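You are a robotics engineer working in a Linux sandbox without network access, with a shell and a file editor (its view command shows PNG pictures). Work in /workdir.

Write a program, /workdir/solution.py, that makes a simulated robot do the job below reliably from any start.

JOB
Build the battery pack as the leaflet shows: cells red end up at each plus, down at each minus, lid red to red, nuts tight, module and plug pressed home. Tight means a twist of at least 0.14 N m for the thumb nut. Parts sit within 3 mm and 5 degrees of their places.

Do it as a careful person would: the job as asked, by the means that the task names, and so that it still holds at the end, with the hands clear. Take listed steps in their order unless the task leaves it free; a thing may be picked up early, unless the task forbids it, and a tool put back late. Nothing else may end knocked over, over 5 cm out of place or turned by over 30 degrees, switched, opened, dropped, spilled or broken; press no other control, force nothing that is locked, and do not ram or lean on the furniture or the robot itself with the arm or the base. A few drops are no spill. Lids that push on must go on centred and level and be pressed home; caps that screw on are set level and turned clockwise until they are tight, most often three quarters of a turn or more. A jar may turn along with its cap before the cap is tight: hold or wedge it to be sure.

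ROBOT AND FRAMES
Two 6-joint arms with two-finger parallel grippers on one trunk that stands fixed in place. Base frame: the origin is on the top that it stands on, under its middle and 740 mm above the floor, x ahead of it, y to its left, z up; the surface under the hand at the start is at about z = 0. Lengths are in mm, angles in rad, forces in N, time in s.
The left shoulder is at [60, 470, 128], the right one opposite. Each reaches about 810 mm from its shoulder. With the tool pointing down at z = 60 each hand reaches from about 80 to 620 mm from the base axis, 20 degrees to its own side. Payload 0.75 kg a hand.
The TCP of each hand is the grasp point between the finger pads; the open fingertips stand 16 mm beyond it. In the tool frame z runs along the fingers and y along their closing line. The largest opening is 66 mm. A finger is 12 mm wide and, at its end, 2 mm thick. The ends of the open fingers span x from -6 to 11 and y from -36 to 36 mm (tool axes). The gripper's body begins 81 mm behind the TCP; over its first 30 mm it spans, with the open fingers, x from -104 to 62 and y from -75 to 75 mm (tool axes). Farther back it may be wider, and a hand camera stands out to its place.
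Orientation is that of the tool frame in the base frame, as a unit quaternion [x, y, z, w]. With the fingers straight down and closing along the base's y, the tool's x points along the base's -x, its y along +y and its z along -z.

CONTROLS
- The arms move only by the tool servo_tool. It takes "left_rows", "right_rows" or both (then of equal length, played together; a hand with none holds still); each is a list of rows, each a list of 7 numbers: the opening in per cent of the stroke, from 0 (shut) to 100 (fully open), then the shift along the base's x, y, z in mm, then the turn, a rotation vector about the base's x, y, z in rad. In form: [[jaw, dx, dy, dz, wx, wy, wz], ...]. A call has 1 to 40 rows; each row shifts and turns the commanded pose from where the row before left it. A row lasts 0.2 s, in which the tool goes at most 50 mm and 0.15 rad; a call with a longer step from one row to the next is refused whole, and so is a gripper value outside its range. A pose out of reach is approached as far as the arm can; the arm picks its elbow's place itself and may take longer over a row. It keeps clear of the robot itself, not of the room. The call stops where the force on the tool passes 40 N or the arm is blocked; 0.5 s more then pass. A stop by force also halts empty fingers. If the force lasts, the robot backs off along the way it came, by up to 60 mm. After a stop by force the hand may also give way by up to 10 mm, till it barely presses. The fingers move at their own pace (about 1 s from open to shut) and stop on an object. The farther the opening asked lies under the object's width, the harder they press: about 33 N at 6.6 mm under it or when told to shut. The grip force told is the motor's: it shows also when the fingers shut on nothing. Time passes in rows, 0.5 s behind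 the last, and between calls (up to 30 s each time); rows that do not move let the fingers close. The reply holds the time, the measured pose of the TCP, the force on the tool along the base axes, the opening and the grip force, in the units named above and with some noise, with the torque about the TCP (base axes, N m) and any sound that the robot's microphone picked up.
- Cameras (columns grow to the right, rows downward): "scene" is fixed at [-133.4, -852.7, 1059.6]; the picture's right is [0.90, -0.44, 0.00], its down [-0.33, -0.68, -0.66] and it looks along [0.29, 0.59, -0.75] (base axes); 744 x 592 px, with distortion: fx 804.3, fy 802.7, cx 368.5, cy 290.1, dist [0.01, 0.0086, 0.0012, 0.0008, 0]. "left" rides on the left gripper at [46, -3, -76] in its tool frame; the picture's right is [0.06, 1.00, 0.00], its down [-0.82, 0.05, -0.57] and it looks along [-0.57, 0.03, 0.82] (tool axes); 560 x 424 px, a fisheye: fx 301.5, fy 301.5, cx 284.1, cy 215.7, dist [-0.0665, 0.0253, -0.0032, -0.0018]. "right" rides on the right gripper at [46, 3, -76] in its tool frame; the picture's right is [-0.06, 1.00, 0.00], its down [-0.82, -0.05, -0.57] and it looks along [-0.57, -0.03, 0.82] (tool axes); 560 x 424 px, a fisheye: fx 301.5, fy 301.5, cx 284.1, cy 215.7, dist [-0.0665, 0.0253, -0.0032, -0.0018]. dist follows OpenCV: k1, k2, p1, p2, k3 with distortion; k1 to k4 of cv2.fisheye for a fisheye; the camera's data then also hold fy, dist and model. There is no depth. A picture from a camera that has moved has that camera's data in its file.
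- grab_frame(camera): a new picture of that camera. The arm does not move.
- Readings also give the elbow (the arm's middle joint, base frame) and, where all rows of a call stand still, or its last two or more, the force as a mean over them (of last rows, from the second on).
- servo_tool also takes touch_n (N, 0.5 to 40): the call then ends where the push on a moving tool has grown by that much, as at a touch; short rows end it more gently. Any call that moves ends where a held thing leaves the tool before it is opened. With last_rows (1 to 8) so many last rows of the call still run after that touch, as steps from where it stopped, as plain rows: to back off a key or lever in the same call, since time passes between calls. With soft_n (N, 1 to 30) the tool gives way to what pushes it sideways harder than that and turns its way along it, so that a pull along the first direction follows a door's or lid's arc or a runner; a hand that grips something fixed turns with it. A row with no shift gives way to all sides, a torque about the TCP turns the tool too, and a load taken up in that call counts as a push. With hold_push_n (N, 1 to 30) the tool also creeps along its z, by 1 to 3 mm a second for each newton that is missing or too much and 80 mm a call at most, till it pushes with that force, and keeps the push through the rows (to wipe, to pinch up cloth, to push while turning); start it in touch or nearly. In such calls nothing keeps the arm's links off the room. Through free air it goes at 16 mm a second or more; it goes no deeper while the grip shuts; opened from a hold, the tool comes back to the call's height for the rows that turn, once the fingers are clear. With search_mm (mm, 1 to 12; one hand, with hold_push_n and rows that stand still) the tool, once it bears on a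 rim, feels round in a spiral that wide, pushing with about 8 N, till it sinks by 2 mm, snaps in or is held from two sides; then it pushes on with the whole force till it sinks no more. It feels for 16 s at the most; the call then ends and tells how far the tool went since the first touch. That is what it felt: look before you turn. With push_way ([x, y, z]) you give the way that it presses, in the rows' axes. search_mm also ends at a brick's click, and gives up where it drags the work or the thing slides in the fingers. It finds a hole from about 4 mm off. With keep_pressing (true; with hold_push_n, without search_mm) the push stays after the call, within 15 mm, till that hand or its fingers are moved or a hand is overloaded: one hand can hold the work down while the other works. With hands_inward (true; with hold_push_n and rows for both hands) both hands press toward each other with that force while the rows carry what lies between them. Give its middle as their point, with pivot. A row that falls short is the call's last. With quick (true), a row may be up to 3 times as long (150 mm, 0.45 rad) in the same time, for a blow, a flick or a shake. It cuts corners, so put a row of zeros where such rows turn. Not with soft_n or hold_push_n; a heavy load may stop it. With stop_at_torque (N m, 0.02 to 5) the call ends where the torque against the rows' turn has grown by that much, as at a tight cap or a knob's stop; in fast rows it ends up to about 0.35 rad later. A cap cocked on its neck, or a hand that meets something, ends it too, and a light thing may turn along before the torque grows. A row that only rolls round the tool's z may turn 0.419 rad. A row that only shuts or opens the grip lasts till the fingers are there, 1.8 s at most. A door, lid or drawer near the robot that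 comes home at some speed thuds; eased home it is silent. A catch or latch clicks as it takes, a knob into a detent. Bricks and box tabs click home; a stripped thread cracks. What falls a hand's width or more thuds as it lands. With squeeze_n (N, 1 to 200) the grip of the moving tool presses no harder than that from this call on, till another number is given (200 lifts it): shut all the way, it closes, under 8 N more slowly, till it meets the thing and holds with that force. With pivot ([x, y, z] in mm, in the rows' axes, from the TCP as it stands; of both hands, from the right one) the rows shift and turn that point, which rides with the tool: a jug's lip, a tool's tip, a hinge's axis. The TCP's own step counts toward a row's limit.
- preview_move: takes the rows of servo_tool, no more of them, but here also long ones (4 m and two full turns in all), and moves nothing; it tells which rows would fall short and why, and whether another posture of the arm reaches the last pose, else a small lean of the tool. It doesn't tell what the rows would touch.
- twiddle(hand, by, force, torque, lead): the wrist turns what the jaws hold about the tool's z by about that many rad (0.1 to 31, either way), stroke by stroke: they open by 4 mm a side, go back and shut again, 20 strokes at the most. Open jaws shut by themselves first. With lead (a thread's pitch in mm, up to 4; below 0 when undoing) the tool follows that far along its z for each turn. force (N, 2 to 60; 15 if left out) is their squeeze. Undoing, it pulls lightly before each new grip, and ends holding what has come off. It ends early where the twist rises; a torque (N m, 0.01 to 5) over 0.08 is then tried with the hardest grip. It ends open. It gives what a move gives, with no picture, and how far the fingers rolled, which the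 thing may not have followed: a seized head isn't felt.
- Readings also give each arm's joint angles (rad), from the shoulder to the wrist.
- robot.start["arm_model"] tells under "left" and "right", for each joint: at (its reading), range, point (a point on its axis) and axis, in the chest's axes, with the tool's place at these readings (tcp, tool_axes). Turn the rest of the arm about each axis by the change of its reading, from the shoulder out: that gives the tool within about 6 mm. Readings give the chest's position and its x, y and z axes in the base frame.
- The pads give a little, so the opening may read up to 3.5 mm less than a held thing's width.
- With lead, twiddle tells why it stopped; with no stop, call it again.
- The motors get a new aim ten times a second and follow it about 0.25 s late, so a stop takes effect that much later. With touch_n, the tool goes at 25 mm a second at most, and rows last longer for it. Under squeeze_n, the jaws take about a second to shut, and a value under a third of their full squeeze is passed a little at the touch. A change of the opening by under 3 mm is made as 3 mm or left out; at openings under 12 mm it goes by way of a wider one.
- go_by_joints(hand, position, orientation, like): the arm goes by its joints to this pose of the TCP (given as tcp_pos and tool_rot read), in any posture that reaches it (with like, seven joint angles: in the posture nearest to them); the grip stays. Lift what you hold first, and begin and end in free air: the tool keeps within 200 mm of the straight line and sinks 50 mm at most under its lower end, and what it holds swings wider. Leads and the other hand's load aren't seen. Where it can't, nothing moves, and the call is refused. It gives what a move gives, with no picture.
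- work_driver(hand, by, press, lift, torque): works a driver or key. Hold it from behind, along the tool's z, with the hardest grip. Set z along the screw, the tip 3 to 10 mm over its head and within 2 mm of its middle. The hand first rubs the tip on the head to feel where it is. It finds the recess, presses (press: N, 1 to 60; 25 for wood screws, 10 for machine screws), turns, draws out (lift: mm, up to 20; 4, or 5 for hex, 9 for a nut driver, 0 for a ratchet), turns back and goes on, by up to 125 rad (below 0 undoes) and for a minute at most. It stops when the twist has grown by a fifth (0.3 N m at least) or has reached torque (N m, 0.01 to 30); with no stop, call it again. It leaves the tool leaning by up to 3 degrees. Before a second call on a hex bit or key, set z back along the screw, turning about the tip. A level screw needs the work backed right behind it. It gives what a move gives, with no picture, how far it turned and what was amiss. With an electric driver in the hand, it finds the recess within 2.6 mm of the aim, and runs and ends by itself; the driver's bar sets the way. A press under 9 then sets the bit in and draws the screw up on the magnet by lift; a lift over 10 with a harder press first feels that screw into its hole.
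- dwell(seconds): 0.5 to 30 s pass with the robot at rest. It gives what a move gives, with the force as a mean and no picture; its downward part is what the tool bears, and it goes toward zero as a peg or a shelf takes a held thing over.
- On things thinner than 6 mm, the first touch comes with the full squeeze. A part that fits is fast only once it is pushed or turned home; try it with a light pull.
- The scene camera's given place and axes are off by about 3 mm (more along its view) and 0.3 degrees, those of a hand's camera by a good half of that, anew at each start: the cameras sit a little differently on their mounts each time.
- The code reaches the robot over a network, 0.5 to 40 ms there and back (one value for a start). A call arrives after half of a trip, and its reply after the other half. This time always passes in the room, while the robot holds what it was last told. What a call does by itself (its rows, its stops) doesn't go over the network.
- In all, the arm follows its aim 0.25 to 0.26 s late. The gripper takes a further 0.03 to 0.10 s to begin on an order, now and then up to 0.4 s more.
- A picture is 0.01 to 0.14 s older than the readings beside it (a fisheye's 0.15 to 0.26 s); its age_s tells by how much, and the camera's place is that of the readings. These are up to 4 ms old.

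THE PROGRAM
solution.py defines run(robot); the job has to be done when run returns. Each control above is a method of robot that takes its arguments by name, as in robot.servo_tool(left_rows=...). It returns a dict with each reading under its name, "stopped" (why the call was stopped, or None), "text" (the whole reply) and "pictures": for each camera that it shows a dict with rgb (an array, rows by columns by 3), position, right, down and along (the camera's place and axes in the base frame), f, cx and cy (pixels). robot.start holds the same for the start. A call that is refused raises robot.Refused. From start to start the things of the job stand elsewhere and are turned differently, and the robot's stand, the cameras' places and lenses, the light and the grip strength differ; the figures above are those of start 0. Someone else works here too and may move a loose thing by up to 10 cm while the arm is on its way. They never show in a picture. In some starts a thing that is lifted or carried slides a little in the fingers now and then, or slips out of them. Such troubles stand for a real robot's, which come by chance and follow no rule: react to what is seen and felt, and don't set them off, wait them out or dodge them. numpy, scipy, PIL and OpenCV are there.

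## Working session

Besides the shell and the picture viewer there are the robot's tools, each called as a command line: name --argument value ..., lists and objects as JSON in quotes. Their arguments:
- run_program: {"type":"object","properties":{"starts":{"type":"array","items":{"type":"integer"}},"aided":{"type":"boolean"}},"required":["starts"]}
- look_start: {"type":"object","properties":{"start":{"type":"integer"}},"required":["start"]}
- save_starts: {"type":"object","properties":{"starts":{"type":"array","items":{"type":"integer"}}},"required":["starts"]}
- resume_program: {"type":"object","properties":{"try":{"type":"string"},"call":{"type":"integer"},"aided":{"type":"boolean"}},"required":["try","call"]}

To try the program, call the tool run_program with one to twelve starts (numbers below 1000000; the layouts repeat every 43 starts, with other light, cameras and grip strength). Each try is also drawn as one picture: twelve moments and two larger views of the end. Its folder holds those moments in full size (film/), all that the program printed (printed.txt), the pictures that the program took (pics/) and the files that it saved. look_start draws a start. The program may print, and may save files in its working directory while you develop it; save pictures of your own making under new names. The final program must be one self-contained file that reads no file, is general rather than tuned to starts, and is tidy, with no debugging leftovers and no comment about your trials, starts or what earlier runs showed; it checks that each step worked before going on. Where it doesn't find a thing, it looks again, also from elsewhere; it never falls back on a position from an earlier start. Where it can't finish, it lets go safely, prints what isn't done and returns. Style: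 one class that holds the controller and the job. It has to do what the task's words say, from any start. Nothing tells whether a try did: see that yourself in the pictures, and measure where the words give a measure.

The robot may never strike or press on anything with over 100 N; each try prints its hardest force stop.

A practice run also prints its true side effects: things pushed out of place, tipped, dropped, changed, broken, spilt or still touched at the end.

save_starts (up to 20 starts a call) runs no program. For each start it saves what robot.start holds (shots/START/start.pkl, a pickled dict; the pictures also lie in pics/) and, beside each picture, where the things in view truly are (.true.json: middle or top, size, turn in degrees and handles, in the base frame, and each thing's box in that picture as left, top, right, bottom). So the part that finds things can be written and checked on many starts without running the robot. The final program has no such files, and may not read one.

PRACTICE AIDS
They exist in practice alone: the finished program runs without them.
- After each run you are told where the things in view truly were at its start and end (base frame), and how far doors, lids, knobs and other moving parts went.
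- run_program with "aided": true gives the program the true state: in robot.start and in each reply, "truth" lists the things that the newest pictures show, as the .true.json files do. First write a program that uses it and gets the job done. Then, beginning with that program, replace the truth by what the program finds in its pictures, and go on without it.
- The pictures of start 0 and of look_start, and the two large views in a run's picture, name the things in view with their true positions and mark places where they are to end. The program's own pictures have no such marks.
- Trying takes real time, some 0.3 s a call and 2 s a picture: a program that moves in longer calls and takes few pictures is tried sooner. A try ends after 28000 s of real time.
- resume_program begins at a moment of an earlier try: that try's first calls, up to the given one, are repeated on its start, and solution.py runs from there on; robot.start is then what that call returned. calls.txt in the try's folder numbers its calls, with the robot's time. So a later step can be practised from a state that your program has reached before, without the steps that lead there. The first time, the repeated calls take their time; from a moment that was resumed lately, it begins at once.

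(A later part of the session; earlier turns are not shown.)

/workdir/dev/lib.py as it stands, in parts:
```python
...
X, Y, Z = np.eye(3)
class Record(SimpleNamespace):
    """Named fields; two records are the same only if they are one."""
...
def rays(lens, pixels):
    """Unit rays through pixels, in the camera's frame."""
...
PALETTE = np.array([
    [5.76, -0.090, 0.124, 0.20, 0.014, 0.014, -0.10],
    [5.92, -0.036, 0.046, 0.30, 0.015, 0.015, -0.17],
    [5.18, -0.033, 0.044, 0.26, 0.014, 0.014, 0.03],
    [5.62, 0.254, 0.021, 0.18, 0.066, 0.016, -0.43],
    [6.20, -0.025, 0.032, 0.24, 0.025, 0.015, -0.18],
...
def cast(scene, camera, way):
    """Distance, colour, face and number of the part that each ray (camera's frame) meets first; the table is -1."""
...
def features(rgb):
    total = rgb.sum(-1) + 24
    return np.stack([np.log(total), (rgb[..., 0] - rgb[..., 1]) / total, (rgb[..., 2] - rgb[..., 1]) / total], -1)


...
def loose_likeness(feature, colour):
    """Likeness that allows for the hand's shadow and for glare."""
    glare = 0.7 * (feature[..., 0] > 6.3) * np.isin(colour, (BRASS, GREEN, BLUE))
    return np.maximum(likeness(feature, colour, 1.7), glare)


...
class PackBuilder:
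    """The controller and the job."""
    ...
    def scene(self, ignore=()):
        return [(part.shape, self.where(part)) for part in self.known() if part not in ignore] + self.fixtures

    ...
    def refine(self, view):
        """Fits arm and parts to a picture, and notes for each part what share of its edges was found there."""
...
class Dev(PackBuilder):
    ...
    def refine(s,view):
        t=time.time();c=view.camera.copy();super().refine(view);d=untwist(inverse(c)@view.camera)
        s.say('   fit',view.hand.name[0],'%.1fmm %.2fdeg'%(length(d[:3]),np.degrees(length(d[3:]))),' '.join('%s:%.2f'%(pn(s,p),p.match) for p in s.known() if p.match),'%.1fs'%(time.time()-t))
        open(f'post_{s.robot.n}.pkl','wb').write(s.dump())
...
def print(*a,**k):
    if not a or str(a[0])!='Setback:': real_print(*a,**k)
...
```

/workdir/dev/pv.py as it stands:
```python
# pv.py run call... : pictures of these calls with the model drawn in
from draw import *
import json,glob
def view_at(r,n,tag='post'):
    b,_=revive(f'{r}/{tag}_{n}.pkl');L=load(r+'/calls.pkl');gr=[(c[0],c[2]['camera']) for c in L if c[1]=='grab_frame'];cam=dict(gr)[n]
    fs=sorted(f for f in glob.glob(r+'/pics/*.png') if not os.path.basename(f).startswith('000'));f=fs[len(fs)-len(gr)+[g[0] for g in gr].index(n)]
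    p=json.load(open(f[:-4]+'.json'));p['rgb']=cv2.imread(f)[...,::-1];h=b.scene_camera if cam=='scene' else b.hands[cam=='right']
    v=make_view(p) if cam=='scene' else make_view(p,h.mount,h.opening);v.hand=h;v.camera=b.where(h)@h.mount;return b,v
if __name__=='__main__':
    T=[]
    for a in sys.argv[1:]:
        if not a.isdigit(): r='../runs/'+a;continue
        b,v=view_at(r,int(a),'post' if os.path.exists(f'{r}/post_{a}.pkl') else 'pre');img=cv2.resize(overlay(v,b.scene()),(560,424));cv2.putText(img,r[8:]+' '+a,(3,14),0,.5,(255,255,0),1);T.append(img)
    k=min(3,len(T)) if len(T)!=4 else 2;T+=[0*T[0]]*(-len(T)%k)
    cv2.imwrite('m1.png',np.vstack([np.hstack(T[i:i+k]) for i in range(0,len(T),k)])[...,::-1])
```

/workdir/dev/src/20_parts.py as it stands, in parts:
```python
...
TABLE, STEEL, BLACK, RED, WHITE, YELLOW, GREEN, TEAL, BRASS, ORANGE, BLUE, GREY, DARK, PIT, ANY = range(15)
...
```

View /workdir/dev/m1.png

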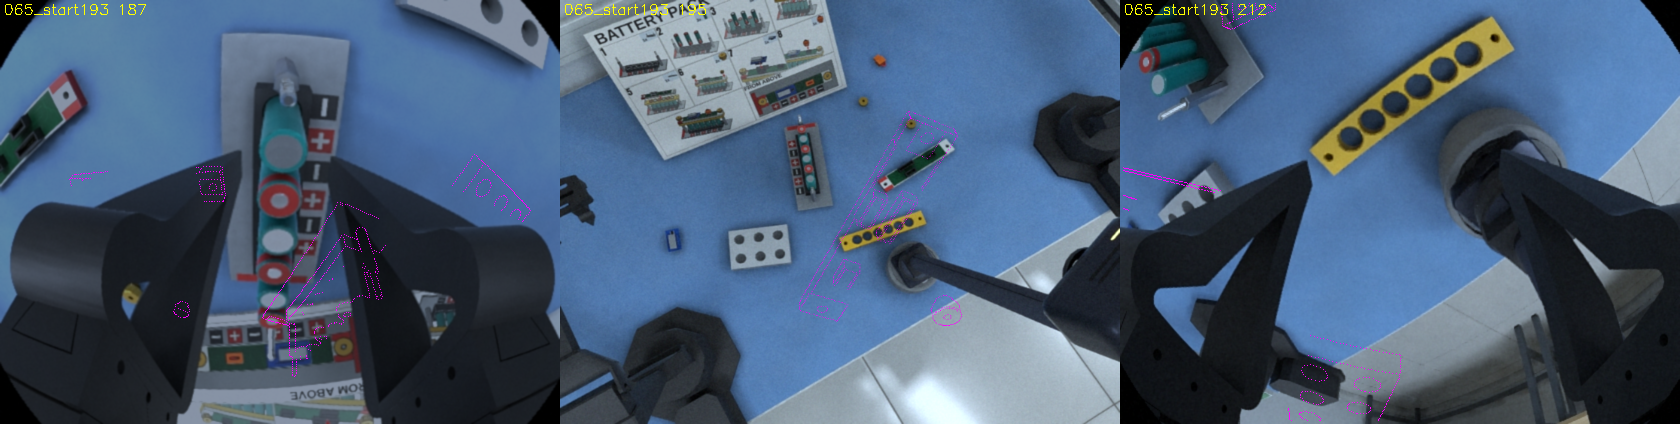

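```bash
cd /workdir/dev; ls ../runs/065_start193/pics | grep png | tr '\n' ' '; echo; ls ../runs/065_start193 | grep -v "^p\(re\|ost\)_" | tr '\n' ' '; grep -n grab_frame ../runs/065_start193/calls.txt | wc -l; sed -n 240,330p ../runs/065_start193/log.txt; cat hooks.py
```

```text
000_left.png 000_right.png 000_scene.png 007_scene.png 010_left.png 015_right.png 020_left.png 024_left.png 026_left.png 033_left.png 037_left.png 050_left.png 062_left.png 067_left.png 071_left.png 073_left.png 079_left.png 082_left.png 088_left.png 093_left.png 098_left.png 1001_left.png 102_left.png 106_left.png 108_left.png 114_left.png 118_left.png 121_left.png 132_left.png 137_left.png 141_left.png 144_left.png 149_left.png 152_left.png 155_left.png 159_left.png 164_left.png 167_left.png 169_left.png 175_left.png 177_left.png 181_left.png 187_left.png 191_left.png 195_left.png 197_left.png 202_left.png 204_left.png 209_left.png 215_left.png 220_left.png 223_left.png 225_scene.png 227_left.png 229_scene.png 231_left.png 233_scene.png 235_left.png 237_scene.png 239_left.png 241_scene.png 243_right.png 249_left.png 255_scene.png 258_left.png 260_scene.png 262_left.png 264_scene.png 266_left.png 268_scene.png 270_left.png 272_scene.png 274_left.png 276_scene.png 278_left.png 280_scene.png 282_right.png 287_left.png 294_scene.png 297_left.png 299_scene.png 301_right.png 305_left.png 311_scene.png 313_right.png 317_left.png 326_scene.png 329_left.png 332_right.png 335_left.png 338_left.png 341_scene.png 343_left.png 345_scene.png 347_left.png 349_scene.png 351_left.png 353_scene.png 355_left.png 357_scene.png 360_right.png 366_left.png 373_scene.png 375_right.png 380_left.png 386_scene.png 388_right.png 391_right.png 393_right.png 402_right.png 405_right.png 407_right.png 413_right.png 417_left.png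 419_left.png 425_left.png 427_left.png 429_left.png 436_left.png 441_left.png 445_left.png 447_left.png 452_left.png 455_left.png 457_left.png 462_left.png 466_left.png 471_right.png 473_right.png 476_right.png 478_right.png 484_right.png 491_scene.png 494_right.png 498_left.png 500_left.png 505_left.png 507_left.png 509_left.png 515_left.png 519_left.png 524_left.png 527_left.png 535_left.png 542_left.png 550_left.png 559_left.png 566_left.png 572_left.png 583_left.png 613_left.png 623_left.png 633_left.png 644_left.png 655_left.png 667_left.png 671_right.png 673_right.png 678_right.png 680_right.png 682_right.png 687_right.png 691_left.png 693_left.png 699_left.png 701_left.png 704_left.png 710_left.png 714_left.png 718_left.png 721_left.png 728_left.png 735_left.png 745_left.png 753_left.png 760_left.png 767_left.png 774_left.png 807_left.png 816_left.png 826_left.png 829_left.png 832_left.png 834_left.png 840_left.png 843_left.png 845_left.png 855_left.png 857_left.png 864_left.png 866_left.png 871_left.png 873_left.png 881_left.png 883_left.png 888_left.png 890_left.png 899_left.png 908_left.png 913_right.png 917_right.png 919_right.png 924_right.png 927_right.png 929_right.png 934_right.png 939_left.png 941_left.png 947_left.png 954_scene.png 957_right.png 961_left.png 963_left.png 968_left.png 970_left.png 972_left.png 981_left.png 983_left.png 990_left.png 998_left.png 
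calls.pkl calls.txt ck_10.pkl ck_109.pkl ck_13.pkl ck_133.pkl ck_158.pkl ck_184.pkl ck_187.pkl ck_191.pkl ck_195.pkl ck_199.pkl ck_203.pkl ck_207.pkl ck_215.pkl ck_221.pkl ck_225.pkl ck_229.pkl ck_233.pkl ck_237.pkl ck_241.pkl ck_245.pkl ck_253.pkl ck_259.pkl ck_263.pkl ck_270.pkl ck_274.pkl ck_281.pkl ck_295.pkl ck_297.pkl ck_302.pkl ck_306.pkl ck_310.pkl ck_314.pkl ck_319.pkl ck_328.pkl ck_333.pkl ck_341.pkl ck_346.pkl ck_370.pkl ck_397.pkl ck_422.pkl ck_426.pkl ck_428.pkl ck_444.pkl ck_449.pkl ck_474.pkl ck_50.pkl ck_617.pkl ck_637.pkl ck_663.pkl ck_76.pkl ck_773.pkl ck_776.pkl ck_79.pkl ck_853.pkl ck_858.pkl ck_879.pkl ck_896.pkl ck_901.pkl ck_942.pkl film film.png log.txt pics printed.txt solution.py 217
180   seen cr0 0.67 0.92 19893
180   lower True [0.4 0.4]
181   nudge [ 0.  -0.1  1.3] F [-2.  4. -0.] w 17.0
184    fit l 0.3mm 0.08deg cr0:0.86 st1:0.93 ce2:0.93 ce3:0.77 ce4:0.85 ce5:0.83 ce6:0.66 ce7:0.92 li9:0.68 0.3s
184   seen cr0 0.86 0.92 18320
184   seen ce2 0.93 0.95 2792
184   release ce2 [ 0.4   0.3  -0.25  0.2   1.1   0.  ]
184 == checkpoint put on the spacer
187    fit l 0.5mm 0.12deg cr0:0.61 st1:0.93 ce2:0.91 ce3:0.88 ce4:0.90 ce5:0.63 ce6:0.95 ce7:0.92 li9:0.67 nu11:0.94 0.3s
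187    fit l 0.1mm 0.03deg cr0:0.59 st1:0.94 ce2:0.89 ce3:0.88 ce4:0.73 ce5:0.58 ce6:0.94 ce7:0.85 sp8:0.02 li9:0.68 nu11:0.97 0.2s
187   seen sp8 0.02 0.03 2894 NOT None
187   spot l sp8 False 0.65
187    fit l 0.1mm 0.03deg cr0:0.60 st1:0.93 ce2:0.88 ce3:0.88 ce4:0.81 ce5:0.63 ce6:0.95 ce7:0.92 li9:0.69 nu11:0.97 0.2s
187 == checkpoint put on the spacer
189    fit s 0.2mm 0.03deg cr0:0.84 st1:0.84 sp8:0.10 li9:0.81 nu10:0.97 nu11:0.96 mo12:0.71 pl13:0.94 0.1s
189   seen sp8 0.10 0.07 1407 NOT None
189   spot s sp8 True 0.97 [91.  9.  0.] None
189    fit s 0.3mm 0.04deg cr0:0.82 st1:0.84 ce2:1.00 ce3:1.00 ce4:0.69 ce5:0.48 ce6:1.00 ce7:0.90 sp8:0.78 li9:0.81 nu10:0.97 nu11:1.00 mo12:0.70 pl13:0.95 0.2s
191    fit l 0.2mm 0.13deg cr0:0.60 st1:0.96 ce4:0.88 ce5:0.77 ce6:0.71 li9:0.68 nu10:0.98 nu11:0.94 pl13:0.95 0.3s
191    fit l 0.1mm 0.02deg cr0:0.59 st1:0.95 ce4:0.75 ce5:0.60 ce6:0.70 sp8:0.03 li9:0.70 nu10:0.98 nu11:0.94 pl13:0.95 0.2s
191   seen sp8 0.03 0.05 893 NOT None
191   spot l sp8 False 0.65
191    fit l 0.1mm 0.02deg cr0:0.61 st1:0.96 ce4:0.88 ce5:0.77 ce6:0.71 li9:0.70 nu10:0.98 nu11:0.94 pl13:0.95 0.2s
191 == checkpoint put on the spacer
193    fit s 0.2mm 0.02deg cr0:0.84 st1:0.81 sp8:0.08 li9:0.80 nu10:0.97 nu11:0.96 mo12:0.70 pl13:1.00 0.1s
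193   seen sp8 0.08 0.07 1407 NOT None
193   spot s sp8 True 0.98 [91.  9.  0.] None
193    fit s 0.2mm 0.03deg cr0:0.82 st1:0.81 ce2:1.00 ce3:0.97 ce4:0.76 ce5:0.38 ce6:1.00 ce7:0.87 sp8:0.78 li9:0.81 nu10:0.97 nu11:0.96 mo12:0.70 pl13:0.94 0.3s
195    fit l 0.7mm 0.10deg cr0:0.61 st1:0.94 ce2:0.72 ce3:0.91 ce4:0.96 ce5:0.44 ce6:1.00 ce7:1.00 li9:0.56 nu10:1.00 0.3s
195    fit l 0.3mm 0.04deg cr0:0.56 st1:0.94 ce2:1.00 ce3:0.88 ce4:1.00 ce5:0.80 ce6:1.00 ce7:1.00 sp8:0.01 li9:0.55 nu10:0.97 0.2s
195   seen sp8 0.01 0.03 2728 NOT None
195   spot l sp8 False 0.76
195    fit l 0.3mm 0.04deg cr0:0.61 st1:0.94 ce2:0.72 ce3:0.91 ce4:0.96 ce5:0.44 ce6:1.00 ce7:1.00 li9:0.54 nu10:0.97 0.2s
195 == checkpoint put on the spacer
197    fit s 0.2mm 0.02deg cr0:0.82 st1:0.82 sp8:0.05 li9:0.81 nu10:0.97 nu11:1.00 mo12:0.70 pl13:1.00 0.2s
197   seen sp8 0.05 0.07 1404 NOT None
197   spot s sp8 True 0.98 [90.  9.  0.] None
197    fit s 0.2mm 0.02deg cr0:0.80 st1:0.82 ce2:0.97 ce3:1.00 ce4:0.76 ce5:0.46 ce6:1.00 ce7:0.90 sp8:0.79 li9:0.81 nu10:0.97 nu11:1.00 mo12:0.71 pl13:0.94 0.2s
199    fit l 0.7mm 0.07deg cr0:0.64 st1:0.85 ce2:0.76 ce3:0.91 ce4:1.00 ce5:0.61 ce6:1.00 ce7:0.96 li9:0.53 nu10:1.00 0.3s
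199    fit l 0.3mm 0.03deg cr0:0.63 st1:0.85 ce2:0.93 ce3:0.93 ce4:0.92 ce5:1.00 ce6:1.00 ce7:1.00 sp8:0.00 li9:0.52 nu10:1.00 0.2s
199   seen sp8 0.00 0.03 2706 NOT None
199   spot l sp8 False 0.72
199    fit l 0.3mm 0.03deg cr0:0.64 st1:0.85 ce2:0.76 ce3:0.91 ce4:1.00 ce5:0.58 ce6:1.00 ce7:0.96 li9:0.52 nu10:1.00 0.2s
199 == checkpoint put on the spacer
201    fit s 0.2mm 0.01deg cr0:0.83 st1:0.83 sp8:0.09 li9:0.80 nu10:1.00 nu11:0.96 mo12:0.74 pl13:0.94 0.2s
201   seen sp8 0.09 0.07 1404 NOT None
201   spot s sp8 True 0.97 [90. 10.  0.] None
201    fit s 0.2mm 0.02deg cr0:0.82 st1:0.83 ce2:0.97 ce3:1.00 ce4:0.72 ce5:0.33 ce6:1.00 ce7:0.90 sp8:0.78 li9:0.80 nu10:1.00 nu11:1.00 mo12:0.75 pl13:0.94 0.2s
203    fit l 0.6mm 0.06deg cr0:0.59 st1:0.94 ce2:0.65 li9:0.55 nu10:0.97 nu11:1.00 pl13:0.90 0.2s
203    fit l 0.2mm 0.01deg cr0:0.47 st1:0.94 ce2:0.91 li9:0.55 nu10:0.97 nu11:1.00 pl13:0.90 0.2s
203   seen sp8 0.00 0.03 898 NOT None
203   spot l sp8 False 0.68
203    fit l 0.1mm 0.01deg cr0:0.59 st1:0.94 ce2:0.68 li9:0.55 nu10:0.97 nu11:1.00 pl13:0.90 0.1s
203 == checkpoint put on the spacer
205    fit s 0.1mm 0.01deg cr0:0.82 st1:0.82 sp8:0.09 li9:0.81 nu10:1.00 nu11:1.00 mo12:0.72 pl13:0.94 0.3s
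205   seen sp8 0.09 0.07 1404 NOT None
205   spot s sp8 True 0.97 [90.  9.  0.] None
205    fit s 0.1mm 0.01deg cr0:0.80 st1:0.81 ce2:1.00 ce3:1.00 ce4:0.72 ce5:0.42 ce6:1.00 ce7:0.94 sp8:0.78 li9:0.81 nu10:1.00 nu11:1.00 mo12:0.72 pl13:0.94 0.3s
207    fit r 3.3mm 0.63deg cr0:0.42 st1:0.99 ce2:0.83 0.1s
207    fit r 0.9mm 0.12deg cr0:0.40 st1:0.99 ce2:1.00 0.1s
207   seen sp8 0.00 0.03 1913 NOT None
207   spot r sp8 True 0.99 [88.  8.  0.] None
207    fit r 1.2mm 0.26deg cr0:0.42 st1:0.97 ce2:0.85 sp8:0.78 0.2s
207 == checkpoint put on the spacer
207   choose sp8 left -0.97 2.53 [325. 250.   0.]
212    fit l 0.6mm 0.25deg cr0:0.09 st1:0.98 sp8:0.67 li9:0.87 0.1s
212   seen sp8 0.67 0.29 8043 NOT None
212    fit l 0.2mm 0.01deg cr0:0.08 st1:0.99 sp8:0.75 li9:0.88 0.2s
212   seen sp8 0.75 0.29 8095 NOT None
212    fit l 0.2mm 0.03deg cr0:0.08 st1:0.99 li9:0.88 0.1s
212   seen sp8 0.00 0.00 0 hidden None
212   spot l sp8 False 0.64
212    fit l 0.2mm 0.03deg cr0:0.08 st1:0.99 li9:0.88 0.1s
212 SETBACK the spacer is not where it was
214 ! go_by_joints [] None
215 ! go_by_joints [] None
215 == checkpoint put on the spacer
218    fit s 0.1mm 0.01deg cr0:0.85 st1:0.82 sp8:0.13 li9:0.81 nu10:1.00 nu11:0.96 mo12:0.70 pl13:1.00 0.2s
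218   seen sp8 0.13 0.07 1402 NOT None
218   spot s sp8 True 0.97 [90.  9.  0.] None
218    fit s 0.1mm 0.01deg cr0:0.82 st1:0.82 ce2:1.00 ce3:1.00 ce4:0.72 ce5:0.38 ce6:1.00 ce7:0.94 sp8:0.78 li9:0.81 nu10:1.00 nu11:1.00 mo12:0.70 pl13:1.00 0.3s
221    fit l 0.8mm 0.01deg cr0:0.64 st1:0.90 ce2:0.83 ce3:0.86 ce4:0.96 ce5:0.35 ce6:0.95 ce7:0.96 li9:0.49 nu10:0.97 0.3s
221    fit l 0.3mm 0.03deg cr0:0.60 st1:0.88 ce2:1.00 ce3:1.00 ce4:0.92 ce5:0.60 ce6:0.94 ce7:0.92 sp8:0.00 li9:0.49 nu10:0.97 0.2s
221   seen sp8 0.00 0.03 2700 NOT None
221   spot l sp8 False 0.65
221    fit l 0.4mm 0.04deg cr0:0.65 st1:0.88 ce2:0.83 ce3:0.86 ce4:0.96 ce5:0.35 ce6:0.95 ce7:0.96 li9:0.49 nu10:0.97 0.2s
221 == checkpoint put on the spacer
223    fit s 0.1mm 0.01deg cr0:0.82 st1:0.81 sp8:0.11 li9:0.81 nu10:1.00 nu11:1.00 mo12:0.74 pl13:0.94 0.1s
223   seen sp8 0.11 0.07 1402 NOT None
223   spot s sp8 True 0.97 [90. 10.  0.] None
223    fit s 0.1mm 0.01deg cr0:0.81 st1:0.81 ce2:0.97 ce3:0.97 ce4:0.73 ce5:0.46 ce6:1.00 ce7:0.93 sp8:0.78 li9:0.81 nu10:1.00 nu11:1.00 mo12:0.74 pl13:0.94 0.2s


# ================= development hooks
import pickle, time, sys, os, traceback
np.set_printoptions(precision=2, suppress=True, linewidth=200)
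TRUE_KIND={'cell cradle':'cradle','teal cell':'cell','yellow cell spacer':'spacer','contact lid':'lid','thumb nut':'nut','blue protection module':'module','orange link plug':'plug','cell stand':'stand'}
class Tap:
    def __init__(s,robot): s.r=robot; s.start=robot.start; s.Refused=robot.Refused; s.n=0; s.log=[]; s.truth=robot.start.get('truth'); s.f=open('log.txt','w'); s.t0=time.time()
    def say(s,*a):
        print(s.n,*a,file=s.f,flush=True)
    def __getattr__(s,name):
        def f(**k):
            if s.n>2500: raise RuntimeError('too many calls')
            r=getattr(s.r,name)(**k); s.n+=1; s.last=r
            if r.get('truth'): s.truth=r['truth']
            s.log.append((s.n,name,k,{a:b for a,b in r.items() if a!='pictures'}))
            if r.get('stopped') or 'heard' in r.get('text','') or name not in('servo_tool','grab_frame'):
                s.say('!',name,[l for l in r['text'].split('\n') if not l.startswith(('left','right','chest','clock','stop'))],r.get('stopped'))
            return r
        return f
def true_pose(t):
    k=TRUE_KIND[t['name']];R=turn([0,0,np.radians(t['yaw'])])@turn([np.radians(t['tilt']),0,0]);c=np.array(t['centre'],float)
    if k=='cell': c[2]=np.mean(t['foot_top_z']);return pose(c,R)
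    if k=='plug': return pose(c-R[:,2]*16,R)
    return pose([c[0],c[1],t['foot_top_z'][0]],R)
def traced(name,show):
    def f(s,*a,**k):
        r=getattr(PackBuilder,name)(s,*a,**k);t=show(s,r,*a)
        if t is not None: s.say(' ',name,*t)
        return r
    return f
def pn(s,p): return '%s%d'%(p.kind[:2],s.parts.index(p))
def vs_truth(s,p):
    c=apply(s.where(p),p.shape.middle);t=[np.array(t['centre'])-c for t in s.robot.truth or [] if TRUE_KIND.get(t['name'])==p.kind]
    return min(t,key=length).round(0) if t else None
def state(s,h): return ['F',h.force.round(0),'w',h.opening]
def nudged(s,r,h,point,place,*a): return [(apply(s.where(h),point)-place).round(1),*state(s,h)]
class Dev(PackBuilder):
    def say(s,*a): s.robot.say(*a)
    def dump(s):
        return pickle.dumps(({k:v for k,v in s.__dict__.items() if k!='robot' and not callable(v)},s.robot.n))
    def keep(s,tag):
        open(f'ck_{s.robot.n}.pkl','wb').write(s.dump());s.say('== checkpoint',tag)
    def picture(s,hand):
        v=super().picture(hand);open(f'pre_{s.robot.n}.pkl','wb').write(s.dump());return v
    def refine(s,view):
        t=time.time();c=view.camera.copy();super().refine(view);d=untwist(inverse(c)@view.camera)
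        s.say('   fit',view.hand.name[0],'%.1fmm %.2fdeg'%(length(d[:3]),np.degrees(length(d[3:]))),' '.join('%s:%.2f'%(pn(s,p),p.match) for p in s.known() if p.match),'%.1fs'%(time.time()-t))
        open(f'post_{s.robot.n}.pkl','wb').write(s.dump())
    def advance(s):
        s.keep(s.undone()[0].name if s.undone() else 'end');return super().advance()
    def persist(s,action):
        def f():
            try: return action()
            except (Setback,s.robot.Refused) as e: s.say('SETBACK',e);SB.append(e);raise
            except Impasse as e: s.say('SETBACK Impasse',e);raise
            except Exception as e: s.say('SETBACK Error',traceback.format_exc());SB.append(e);raise
        return super().persist(f)
    try_out=traced('try_out',lambda s,r,v,p,w:[pn(s,p),'tilt %.0f'%np.degrees(np.arccos(w[2,2].clip(-1,1))),'%.2f'%r,[(t['centre'],t['tilt']) for t in s.robot.truth or [] if TRUE_KIND.get(t['name'])==p.kind and length(t['centre']-w[:3,3])<40]])
    find_in_seat=traced('find_in_seat',lambda s,r,v,p:[pn(s,p)] if r else None)
    spot=traced('spot',lambda s,r,v,p:[v.hand.name[0],pn(s,p),r,'%.2f'%SCORE[0],*([s.where(p)[:3,3].round(0),vs_truth(s,p)] if r else [])])
    count_cells=traced('count_cells',lambda s,r,v:[[(pn(s,c),int(round(c.local[2,2]))) for c in s.known('cell') if c.parent is s.stand]])
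    seen=traced('seen',lambda s,r,v,p:[pn(s,p),'%.2f %.2f %d'%(p.match or 0,*agreement(v,s.scene(),s.known().index(p))),*([] if r else ['NOT' if r is False else 'hidden',vs_truth(s,p)])])
    choose=traced('choose',lambda s,l,st:l and [pn(s,l.part),l.hand.name,l.grasp.tool[2,2].round(2),'%.2f'%l.cost,'direct' if l.seat is st.seat else l.seat.local[:3,3]])
    nudge=traced('nudge',nudged)
    set_jaw=traced('set_jaw',lambda s,r,h,o:state(s,h) if o==0 else None)
    release=traced('release',lambda s,r,l:[pn(s,l.part),untwist(inverse(l.seat.local)@l.part.local)*[1,1,1,57,57,57]])
    roll=traced('roll',lambda s,r,h,j,a,*x:['%.2f T %.2f'%(a,r),*state(s,h),[(t['centre'][2],t['yaw']) for t in s.robot.truth or [] if 'nut' in t['name'] and t['centre'][2]>50]])
    press=traced('press',lambda s,r,l,a:[r,np.round(s.misfit(l),1),s.snaps])
    thread=traced('thread',lambda s,r,l,a:[r,'lower True' if r else '',np.round(s.misfit(l),1)])
    turning_room=traced('turning_room',lambda s,r,*a:[r[0].name,'%.1f %.1f'%r[1:]])
    pull=traced('pull',lambda s,r,*a:['%.2f'%r])
    lower=traced('lower',lambda s,r,l,*a:[r,np.round(s.misfit(l),1)])
    find_leaflet=traced('find_leaflet',lambda s,r,v:[apply(s.fixtures[-1][1],(0,0,149)).round(),np.degrees(untwist(s.fixtures[-1][1]@inverse(LEAFLET_LEAN))[5]).round(),[(t['centre'],t['yaw']) for t in s.robot.start.get('truth',[]) if 'leaf' in t['name']],s.cradle.local is not None and vs_truth(s,s.cradle)])
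    def learn_play(s,h,*a):
        b=h.bias;super().learn_play(h,*a);d=length((chain(h.joints+h.bias)[-1]-chain(h.joints)[-1])[:3,3])
        if d>12: s.say('   bias %.0f'%d,h.bias,h.play*1000)
    def pushing(s,h,j,point,force):
        if force>7 or force==0: s.say('   push',force,apply(s.where(h),point),*state(s,h))
        return super().pushing(h,j,point,force)
SB=[];real_print=print
def print(*a,**k):
    if not a or str(a[0])!='Setback:': real_print(*a,**k)
SCORE=[0];_detect=detect
def detect(*a):
    r=_detect(*a);SCORE[0]=r[0];return r
class Loader(pickle.Unpickler):
    def find_class(s,m,n): return Record if n=='Record' else super().find_class(m,n)
def load(f): return Loader(open(f,'rb')).load()
def revive(f):
    b=Dev.__new__(Dev);d,n=load(f);b.clock=0;b.setbacks=0;b.__dict__.update(d)
    for p in b.parts: p.shape=SHAPES[p.kind];p.tried=getattr(p,'tried',[]);p.dropped=getattr(p,'dropped',False);p.turned=getattr(p,'turned',0.0)
    for h in b.hands: h.barred=getattr(h,'barred',np.zeros((0,6)))
    return b,n
def run(robot):
    import __main__
    sys.modules.setdefault(Record.__module__,__main__)
    if not hasattr(sys.modules[Record.__module__],'Record'): sys.modules[Record.__module__].Record=Record
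    tap=Tap(robot)
    try:
        if RESUME:
            b,tap.n=revive(RESUME);b.robot=tap;tap.last=robot.start
            if type(robot).__name__=='Fake': robot.T={h.name:pose(h.shoulder)@chain(h.joints)[-1] for h in b.hands}
        else: b=Dev(tap)
        experiment(b)
    except Exception:
        tap.say(traceback.format_exc());print(traceback.format_exc()[-70:])
    pickle.dump(tap.log,open('calls.pkl','wb'));print(len(SB),'setbacks; real %.0f s'%(time.time()-tap.t0))
```

```bash
cd /workdir/dev; export OMP_NUM_THREADS=1; sed -i "s/fs=sorted(f for f in glob.glob(r+'\/pics\/\*.png') if not os.path.basename(f).startswith('000'))/fs=sorted((f for f in glob.glob(r+'\/pics\/*.png') if not os.path.basename(f).startswith('000')),key=lambda f:int(os.path.basename(f).split('_')[0]))/" pv.py; python pv.py 065_start193 187 195 207 212
cat > yc.py <<'E'
from pv import *
r='../runs/065_start193'
b,v=view_at(r,212,'pre');b.robot=Record(say=lambda *a:0,n=0,truth=None)
PackBuilder.refine(b,v)
def feats(b,v):
    y,x=np.nonzero(v.free[::2,::2]);pix=np.c_[x,y]*2.
    _,c,f,n=cast(b.scene(),v.camera,rays(v.lens,pix));F=features(v.rgb[y*2,x*2])
    for k in np.unique(c):
        if k<ANY and (c==k).sum()>30: print(k,(c==k).sum(),np.median(F[c==k],0).round(3),PALETTE[k,:3],np.median(v.rgb[y*2,x*2][c==k],0),'%.2f'%loose_likeness(F[c==k],c[c==k]).mean())
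feats(b,v);print()
for n in (187,207):
    b,v=view_at(r,n);feats(b,v);print()
E
python yc.py; grep -n "TABLE," src/20_parts.py
```

```text
0 22393 [ 5.96 -0.1   0.12] [ 5.76 -0.09  0.12] [ 79.27 117.08 166.59] 0.91
1 360 [ 5.64 -0.05  0.04] [ 5.92 -0.04  0.05] [ 73.09  86.58 100.37] 0.87
2 37 [ 4.89 -0.04  0.05] [ 5.18 -0.03  0.04] [30.15 36.34 42.65] 0.93
3 167 [5.44 0.12 0.07] [5.62 0.25 0.02] [69.24 53.53 58.6 ] 0.56
4 57 [ 6.19 -0.03  0.03] [ 6.2  -0.03  0.03] [141.8  154.08 167.48] 0.98
5 2030 [ 5.92 -0.02 -0.24] [ 5.86  0.04 -0.2 ] [141.79 147.97  60.15] 0.30
11 1509 [ 6.11 -0.04  0.04] [ 5.94 -0.04  0.04] [124.66 141.83 159.07] 0.99
12 307 [ 5.3  -0.04  0.04] [ 5.27 -0.03  0.04] [50.71 58.54 66.39] 1.00

0 28416 [ 5.98 -0.1   0.1 ] [ 5.76 -0.09  0.12] [ 84.52 124.84 165.69] 0.71
1 1185 [ 5.62 -0.05  0.05] [ 5.92 -0.04  0.05] [ 68.64  82.36 100.75] 0.85
2 389 [ 4.72 -0.04  0.05] [ 5.18 -0.03  0.04] [23.95 29.12 35.15] 0.78
3 253 [5.59 0.16 0.03] [5.62 0.25 0.02] [104.57  60.69  70.61] 0.78
4 134 [ 6.15 -0.03  0.03] [ 6.2  -0.03  0.03] [135.37 146.09 161.44] 0.91
6 47 [ 5.18 -0.23 -0.08] [ 5.05 -0.21 -0.08] [29.33 69.53 54.91] 0.93
7 795 [ 5.25 -0.3   0.05] [ 5.47 -0.21  0.04] [13.08 70.02 80.38] 0.90
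8 47 [ 5.64 -0.01 -0.12] [ 5.6   0.03 -0.16] [95.46 97.25 65.56] 0.69
11 421 [ 6.17 -0.03  0.03] [ 5.94 -0.04  0.04] [136.51 150.17 165.72] 0.97
12 121 [ 5.5  -0.04  0.04] [ 5.27 -0.03  0.04] [63.59 73.54 84.31] 0.98

0 28690 [ 5.96 -0.1   0.12] [ 5.76 -0.09  0.12] [ 80.22 118.08 160.67] 0.75
1 1095 [ 5.65 -0.05  0.04] [ 5.92 -0.04  0.05] [ 72.5   86.16 102.5 ] 0.90
2 352 [ 4.54 -0.05  0.05] [ 5.18 -0.03  0.04] [18.85 23.26 27.82] 0.77
5 1382 [ 6.02  0.04 -0.2 ] [ 5.86  0.04 -0.2 ] [168.61 152.41  66.66] 0.98
7 488 [ 5.21 -0.32  0.05] [ 5.47 -0.21  0.04] [ 9.85 68.47 77.72] 0.89
11 342 [ 6.12 -0.04  0.04] [ 5.94 -0.04  0.04] [126.58 143.48 160.24] 0.98
12 76 [ 5.32 -0.04  0.04] [ 5.27 -0.03  0.04] [51.96 60.64 67.98] 0.97
13 31 [ 4.6  -0.22  0.04] [ 4.23 -0.03  0.04] [ 9.1  31.41 34.58] 0.02

5:TABLE, STEEL, BLACK, RED, WHITE, YELLOW, GREEN, TEAL, BRASS, ORANGE, BLUE, GREY, DARK, PIT, ANY = range(15)
```

View /workdir/dev/m1.png

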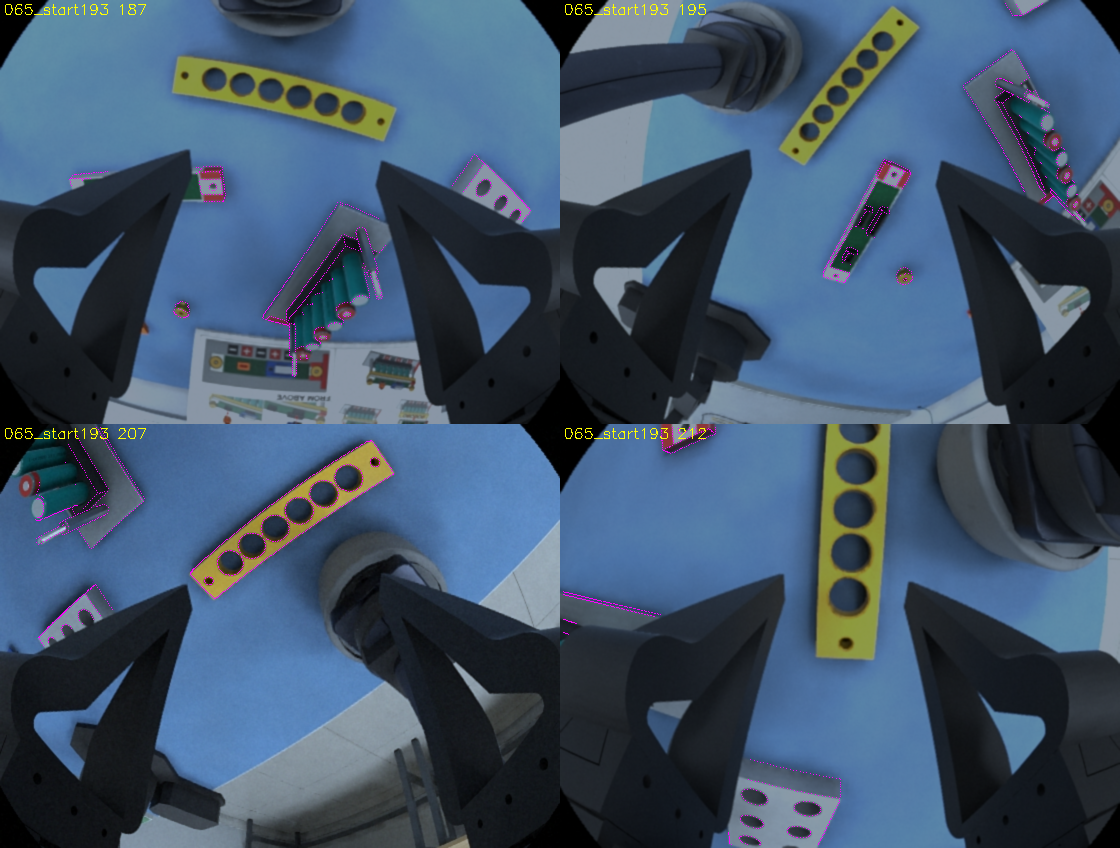

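```bash
cd /workdir/dev; export OMP_NUM_THREADS=1; cat > yd.py <<'E'
import cv2,numpy as np,glob,os
d='../runs/065_start193/pics/'
T=[]
for f in ('227_left','249_left','243_right','000_left'):
    im=cv2.imread(d+f+'.png');T.append(im);rgb=im[...,::-1].reshape(-1,3).astype(int)
    r,g,b=rgb.T
    tab=rgb[(b>1.35*r)&(g>1.12*r)&(b>1.15*g)&(b>60)];yel=rgb[(r>1.5*b)&(g>1.5*b)&(r>100)]
    print(f,'table',np.median(tab,0),'yellow',np.median(yel,0) if len(yel) else None,'p99.5',np.percentile(rgb,99.5,axis=0),'max',rgb.max(0))
cv2.imwrite('m2.png',np.vstack([np.hstack(T[:2]),np.hstack(T[2:])]))
for run in sorted(glob.glob('../runs/064_*')):
  for cam in ('left','right','scene'):
    fs=sorted(glob.glob(run+f'/pics/*_{cam}.png'));Y=[];TT=[];M=[]
    for f in fs[::max(1,len(fs)//12)]:
        rgb=cv2.imread(f)[::2,::2,::-1].reshape(-1,3).astype(int);r,g,b=rgb.T
        tab=rgb[(b>1.35*r)&(g>1.12*r)&(b>1.15*g)&(b>60)];yel=rgb[(r>1.5*b)&(g>1.5*b)&(r>100)&(g>0.8*r)]
        if len(tab)>100: TT.append(np.median(tab,0));M.append(np.percentile(rgb,99.5,axis=0))
        if len(yel)>100 and len(tab)>100:
            y=np.median(yel,0)*np.array([78,116,165])/TT[-1];Y.append([*np.median(yel,0),1000*(y[0]-y[1])/(y.sum()+24),1000*(y[2]-y[1])/(y.sum()+24)])
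    if TT: print(run[-3:],cam,np.median(TT,0).round(),np.median(M,0).round(),np.median(Y,0).round() if Y else None)
E
python yd.py
```

```text
227_left table [144. 194. 253.] yellow [255. 252.  89.] p99.5 [255. 255. 255.] max [255 255 255]
249_left table [139. 188. 247.] yellow [255. 242.  89.] p99.5 [255. 255. 255.] max [255 255 255]
243_right table [101. 134. 173.] yellow [216. 175.  69.] p99.5 [229. 195. 205.] max [255 255 255]
000_left table [131. 178. 234.] yellow [157. 128.  71.] p99.5 [255. 255. 255.] max [255 255 255]
190 left [ 86. 117. 151.] [177. 178. 180.] [ 148.  124.   59.   32. -164.]
190 right [ 81. 112. 144.] [182. 178. 182.] [ 134.  112.   48.   46. -192.]
190 scene [ 80. 109. 144.] [175. 173. 171.] [ 172.  141.   46.   48. -243.]
191 left [100. 134. 170.] [200. 200. 204.] [ 159.  129.   58.   41. -162.]
191 right [ 97. 133. 172.] [218. 212. 210.] [ 164.  137.   60.   39. -174.]
191 scene [ 78. 107. 137.] [207. 210. 205.] [ 168.  137.   54.   45. -212.]
192 left [ 95. 131. 168.] [197. 203. 201.] [ 164.  134.   64.   41. -167.]
192 right [ 98. 132. 166.] [217. 203. 202.] [ 141.  116.   62.   32. -152.]
192 scene [ 81. 111. 143.] [179. 180. 173.] [ 167.  142.   49.   38. -237.]
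193 left [144. 195. 253.] [255. 255. 255.] [ 255.  253.  106.  -33. -200.]
193 right [ 99. 133. 171.] [222. 201. 210.] [ 206.  170.   69.   35. -205.]
193 scene [ 72.  98. 134.] [215. 216. 225.] [ 148.  123.   53.   37. -204.]
194 left [ 90. 124. 161.] [195. 194. 196.] [ 196.  162.   58.   44. -224.]
194 right [ 94. 128. 163.] [198. 194. 196.] [ 171.  140.   57.   44. -187.]
194 scene [ 74.  96. 124.] [164. 158. 151.] None
195 left [119. 164. 203.] [247. 254. 248.] [ 158.  134.   67.   27. -150.]
195 right [117. 160. 196.] [249. 250. 241.] [ 162.  141.   63.   30. -168.]
195 scene [124. 167. 207.] [244. 245. 238.] [ 173.  146.   62.   22. -183.]
196 left [ 86. 116. 152.] [202. 198. 198.] [ 189.  154.   63.   36. -201.]
196 right [ 96. 131. 167.] [209. 205. 203.] [ 139.  119.   50.   40. -185.]
196 scene [ 99. 124. 154.] [254. 244. 234.] [ 160.  134.   80.    6. -106.]
197 left [ 85. 106. 132.] [181. 168. 159.] None
197 right [ 86. 115. 147.] [192. 187. 184.] [ 158.  131.   55.   34. -183.]
197 scene [ 96. 128. 164.] [203. 200. 194.] [ 190.  159.   54.   30. -236.]
198 left [ 77. 126. 176.] [154. 186. 211.] [ 118.  114.   52.   49. -188.]
198 right [ 91. 130. 164.] [187. 194. 199.] [ 126.  106.   35.   47. -204.]
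198 scene [ 80. 106. 134.] [196. 190. 180.] [ 138.  118.   59.   23. -157.]
199 left [102. 135. 170.] [208. 205. 201.] [ 193.  174.   71.   21. -152.]
199 right [ 84. 113. 140.] [178. 179. 171.] [ 161.  130.   59.   38. -187.]
199 scene [ 77. 105. 139.] [194. 194. 195.] [ 174.  145.   53.   37. -223.]
200 left [104. 137. 160.] [202. 202. 200.] [ 209.  170.   62.   25. -208.]
200 right [110. 142. 169.] [233. 224. 210.] [ 148.  126.   78.   12. -122.]
200 scene [ 96. 130. 160.] [210. 208. 199.] [ 196.  164.   56.   32. -227.]
201 left [100. 132. 165.] [205. 202. 205.] [ 149.  126.   62.   18. -153.]
201 right [105. 146. 180.] [213. 218. 218.] [ 158.  132.   56.   40. -190.]
201 scene [111. 148. 187.] [243. 241. 234.] [ 197.  164.   74.   27. -183.]
```

View /workdir/dev/m2.png

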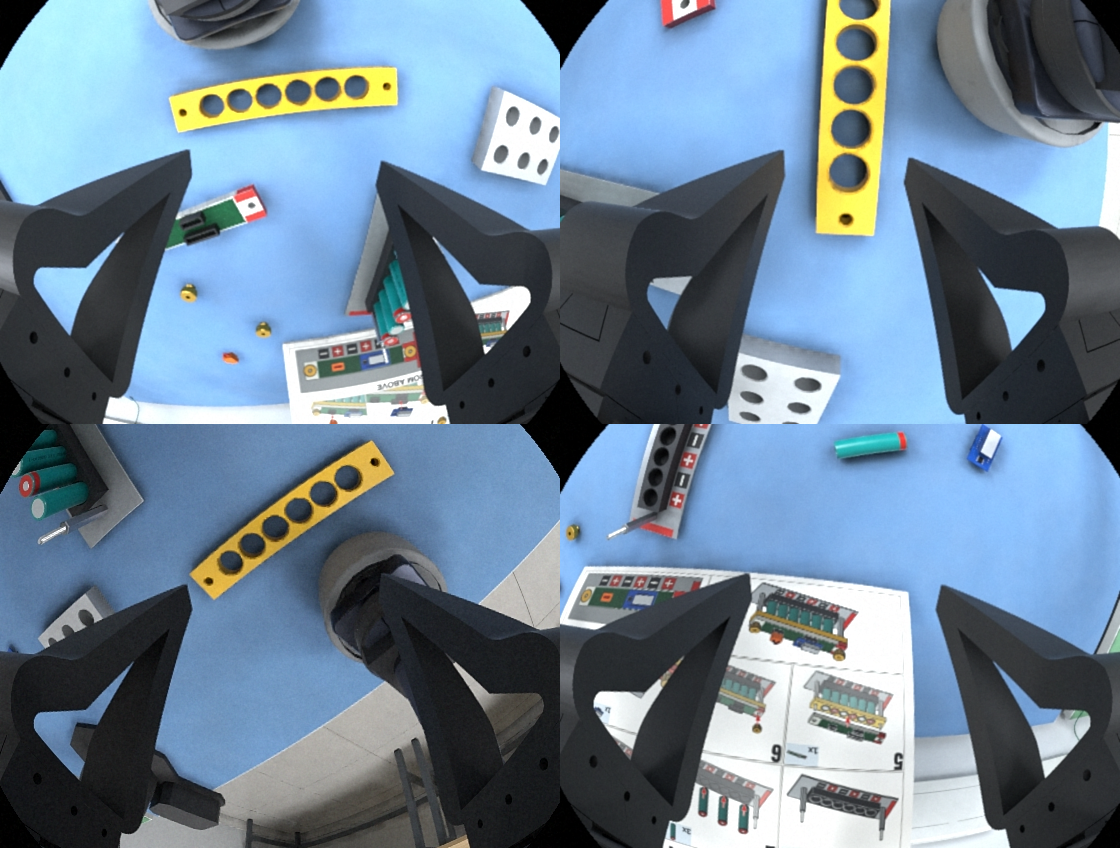

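```bash
cd /workdir/dev; grep -n "def " src/70_skills.py; sed -n '/def advance/,$p' src/70_skills.py; ls ../shots | wc -l; ls ../shots | head -3; ls ../shots/$(ls ../shots | head -1)
```

```text
4:    def holds(self, hand, width):
7:    def watch(self, hand):
29:    def centre(self, hand, point, place, within):
38:    def grip(self, hand, part, grasp, equal):
40:        def tool(height=0.0):
59:    def take(self, leg):
71:    def target(self, leg, height=0.0, aside=0 * X):
74:    def misfit(self, leg):
80:    def look_at_seat(self, leg):
85:    def put(self, leg):
110:    def lower(self, leg, tip, aside):
126:    def push(self, hand, point, force):
129:    def touch_down(self, leg, aside):
137:    def thread(self, leg, aside):
158:    def press(self, leg, aside):
174:    def let_go(self, leg):
184:    def release(self, leg):
195:    def over_nut(self, hand, nut, roll, height=0.0):
199:    def turning_room(self, nut):
215:    def roll(self, hand, joints, angle, pace, push):
222:    def regrip(self, hand, nut, roll):
235:    def pull(self, hand, nut, high, idle):
245:    def tighten(self, nut):
269:    def choose(self, step):
286:    def seated(self, step):
289:    def undone(self):
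292:    def advance(self):
314:    def look_over(self):
321:    def arrived(self, leg):
326:    def recover(self):
340:    def put_aside(self, hand):
356:    def empty_hands(self):
361:    def persist(self, action):
375:    def withdraw(self):
381:    def build(self):
396:def run(robot):
    def advance(self):
        """Does the next piece of work, or looks the finished pack over."""
        if self.clock > TIME_LIMIT:
            raise Impasse("the work takes too long")
        if self.setbacks > 3:
            self.start_afresh()
        self.find_missing()
        step = next(iter(self.undone()), None)
        if step is None:
            self.look_over()
        elif self.seated(step):
            self.tighten(self.seated(step))
            step.tight = True
        elif leg := self.choose(step):
            if not leg.hand.held:
                self.take(leg)
            self.put(leg)
            self.release(leg)
        if step not in self.undone():
            self.setbacks = 0
        return step is None

    def look_over(self):
        if view := self.view_of(self.outline(self.lid)):
            self.loosen(self.cradle, 1, 0.01)
            self.refine(view)
            for part in self.parts[self.parts.index(self.lid):]:
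                self.confirm(view, part)

    def arrived(self, leg):
        if leg.part.kind == "nut":
            return leg.part.turned > 0
        return leg.seat.parent in self.known() and max(self.misfit(leg)) < 3

    def recover(self):
        """After a setback: a part that has reached its seat is let go, empty fingers open, and low hands rise."""
        for hand in self.hands:
            if hand.held and not self.holds(hand, hand.leg.grasp.width):
                self.lose(hand.held)
                hand.held = None
            if hand.held and self.arrived(hand.leg):
                self.let_go(hand.leg)
            if not hand.held and hand.jaw == 0:
                self.set_jaw(hand, hand.opening + 12)
            if self.where(hand)[2, 3] < 150:
                self.rise(hand, 40, free=False)
            self.get_in_step(hand)

    def put_aside(self, hand):
        """Lowers the held part, however it sits in the fingers, onto a free spot of the table and lets go of it."""
        part, balls = hand.held, self.carried_balls(hand)
        lowest = np.r_[self.where(part)[:2, 3], (apply(self.where(hand), balls[:, :3])[:, 2] - balls[:, 3]).min()]
        tools = np.array([pose((*seat.local[:2, 3], 0), turn(self.random.uniform(-1, 1) * Z)) @ pose(-lowest)
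                          for seat in self.resting_seats(part)]).reshape(-1, 4, 4) @ self.where(hand)
        room = np.minimum(self.room(hand, tools), self.room(hand, raised(tools, 40)))
        if room.max() < 5:
            raise Setback(f"no room to lay the {part.kind} down")
        self.travel(hand, raised(tools[room.argmax()], 40))
        self.glide(hand, raised(tools[room.argmax()], -2), 30, free=False)
        self.set_jaw(hand, hand.opening + 16)
        self.lose(part)
        hand.held = None
        self.rise(hand, 50)

    def empty_hands(self):
        for hand in self.hands:
            if hand.held:
                self.put_aside(hand)

    def persist(self, action):
        """Carries out an action and tries it again after each setback, now and then from the start with empty hands."""
        for failures in range(9):
            try:
                if failures:
                    self.recover()
                if failures in (3, 6):
                    self.empty_hands()
                return action()
            except (Setback, self.robot.Refused, ValueError) as setback:
                print("Setback:", setback)
                self.setbacks += 1
        raise Impasse("too many setbacks in a row")

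    def withdraw(self):
        self.recover()
        self.empty_hands()
        for hand in self.hands:
            self.park(hand)

    def build(self):
        try:
            self.persist(self.take_stock)
            if not any(self.persist(self.advance) for _ in range(90)):
                raise Impasse("the work makes no headway")
        except Exception as trouble:
            print("Can't go on:", repr(trouble))
        try:
            self.persist(self.withdraw)
        except Impasse:
            print("Not done: clear the hands")
        for step in self.undone():
            print("Not done:", step.name)


def run(robot):
    PackBuilder(robot).build()
49
0
1
10
pics
start.pkl
```

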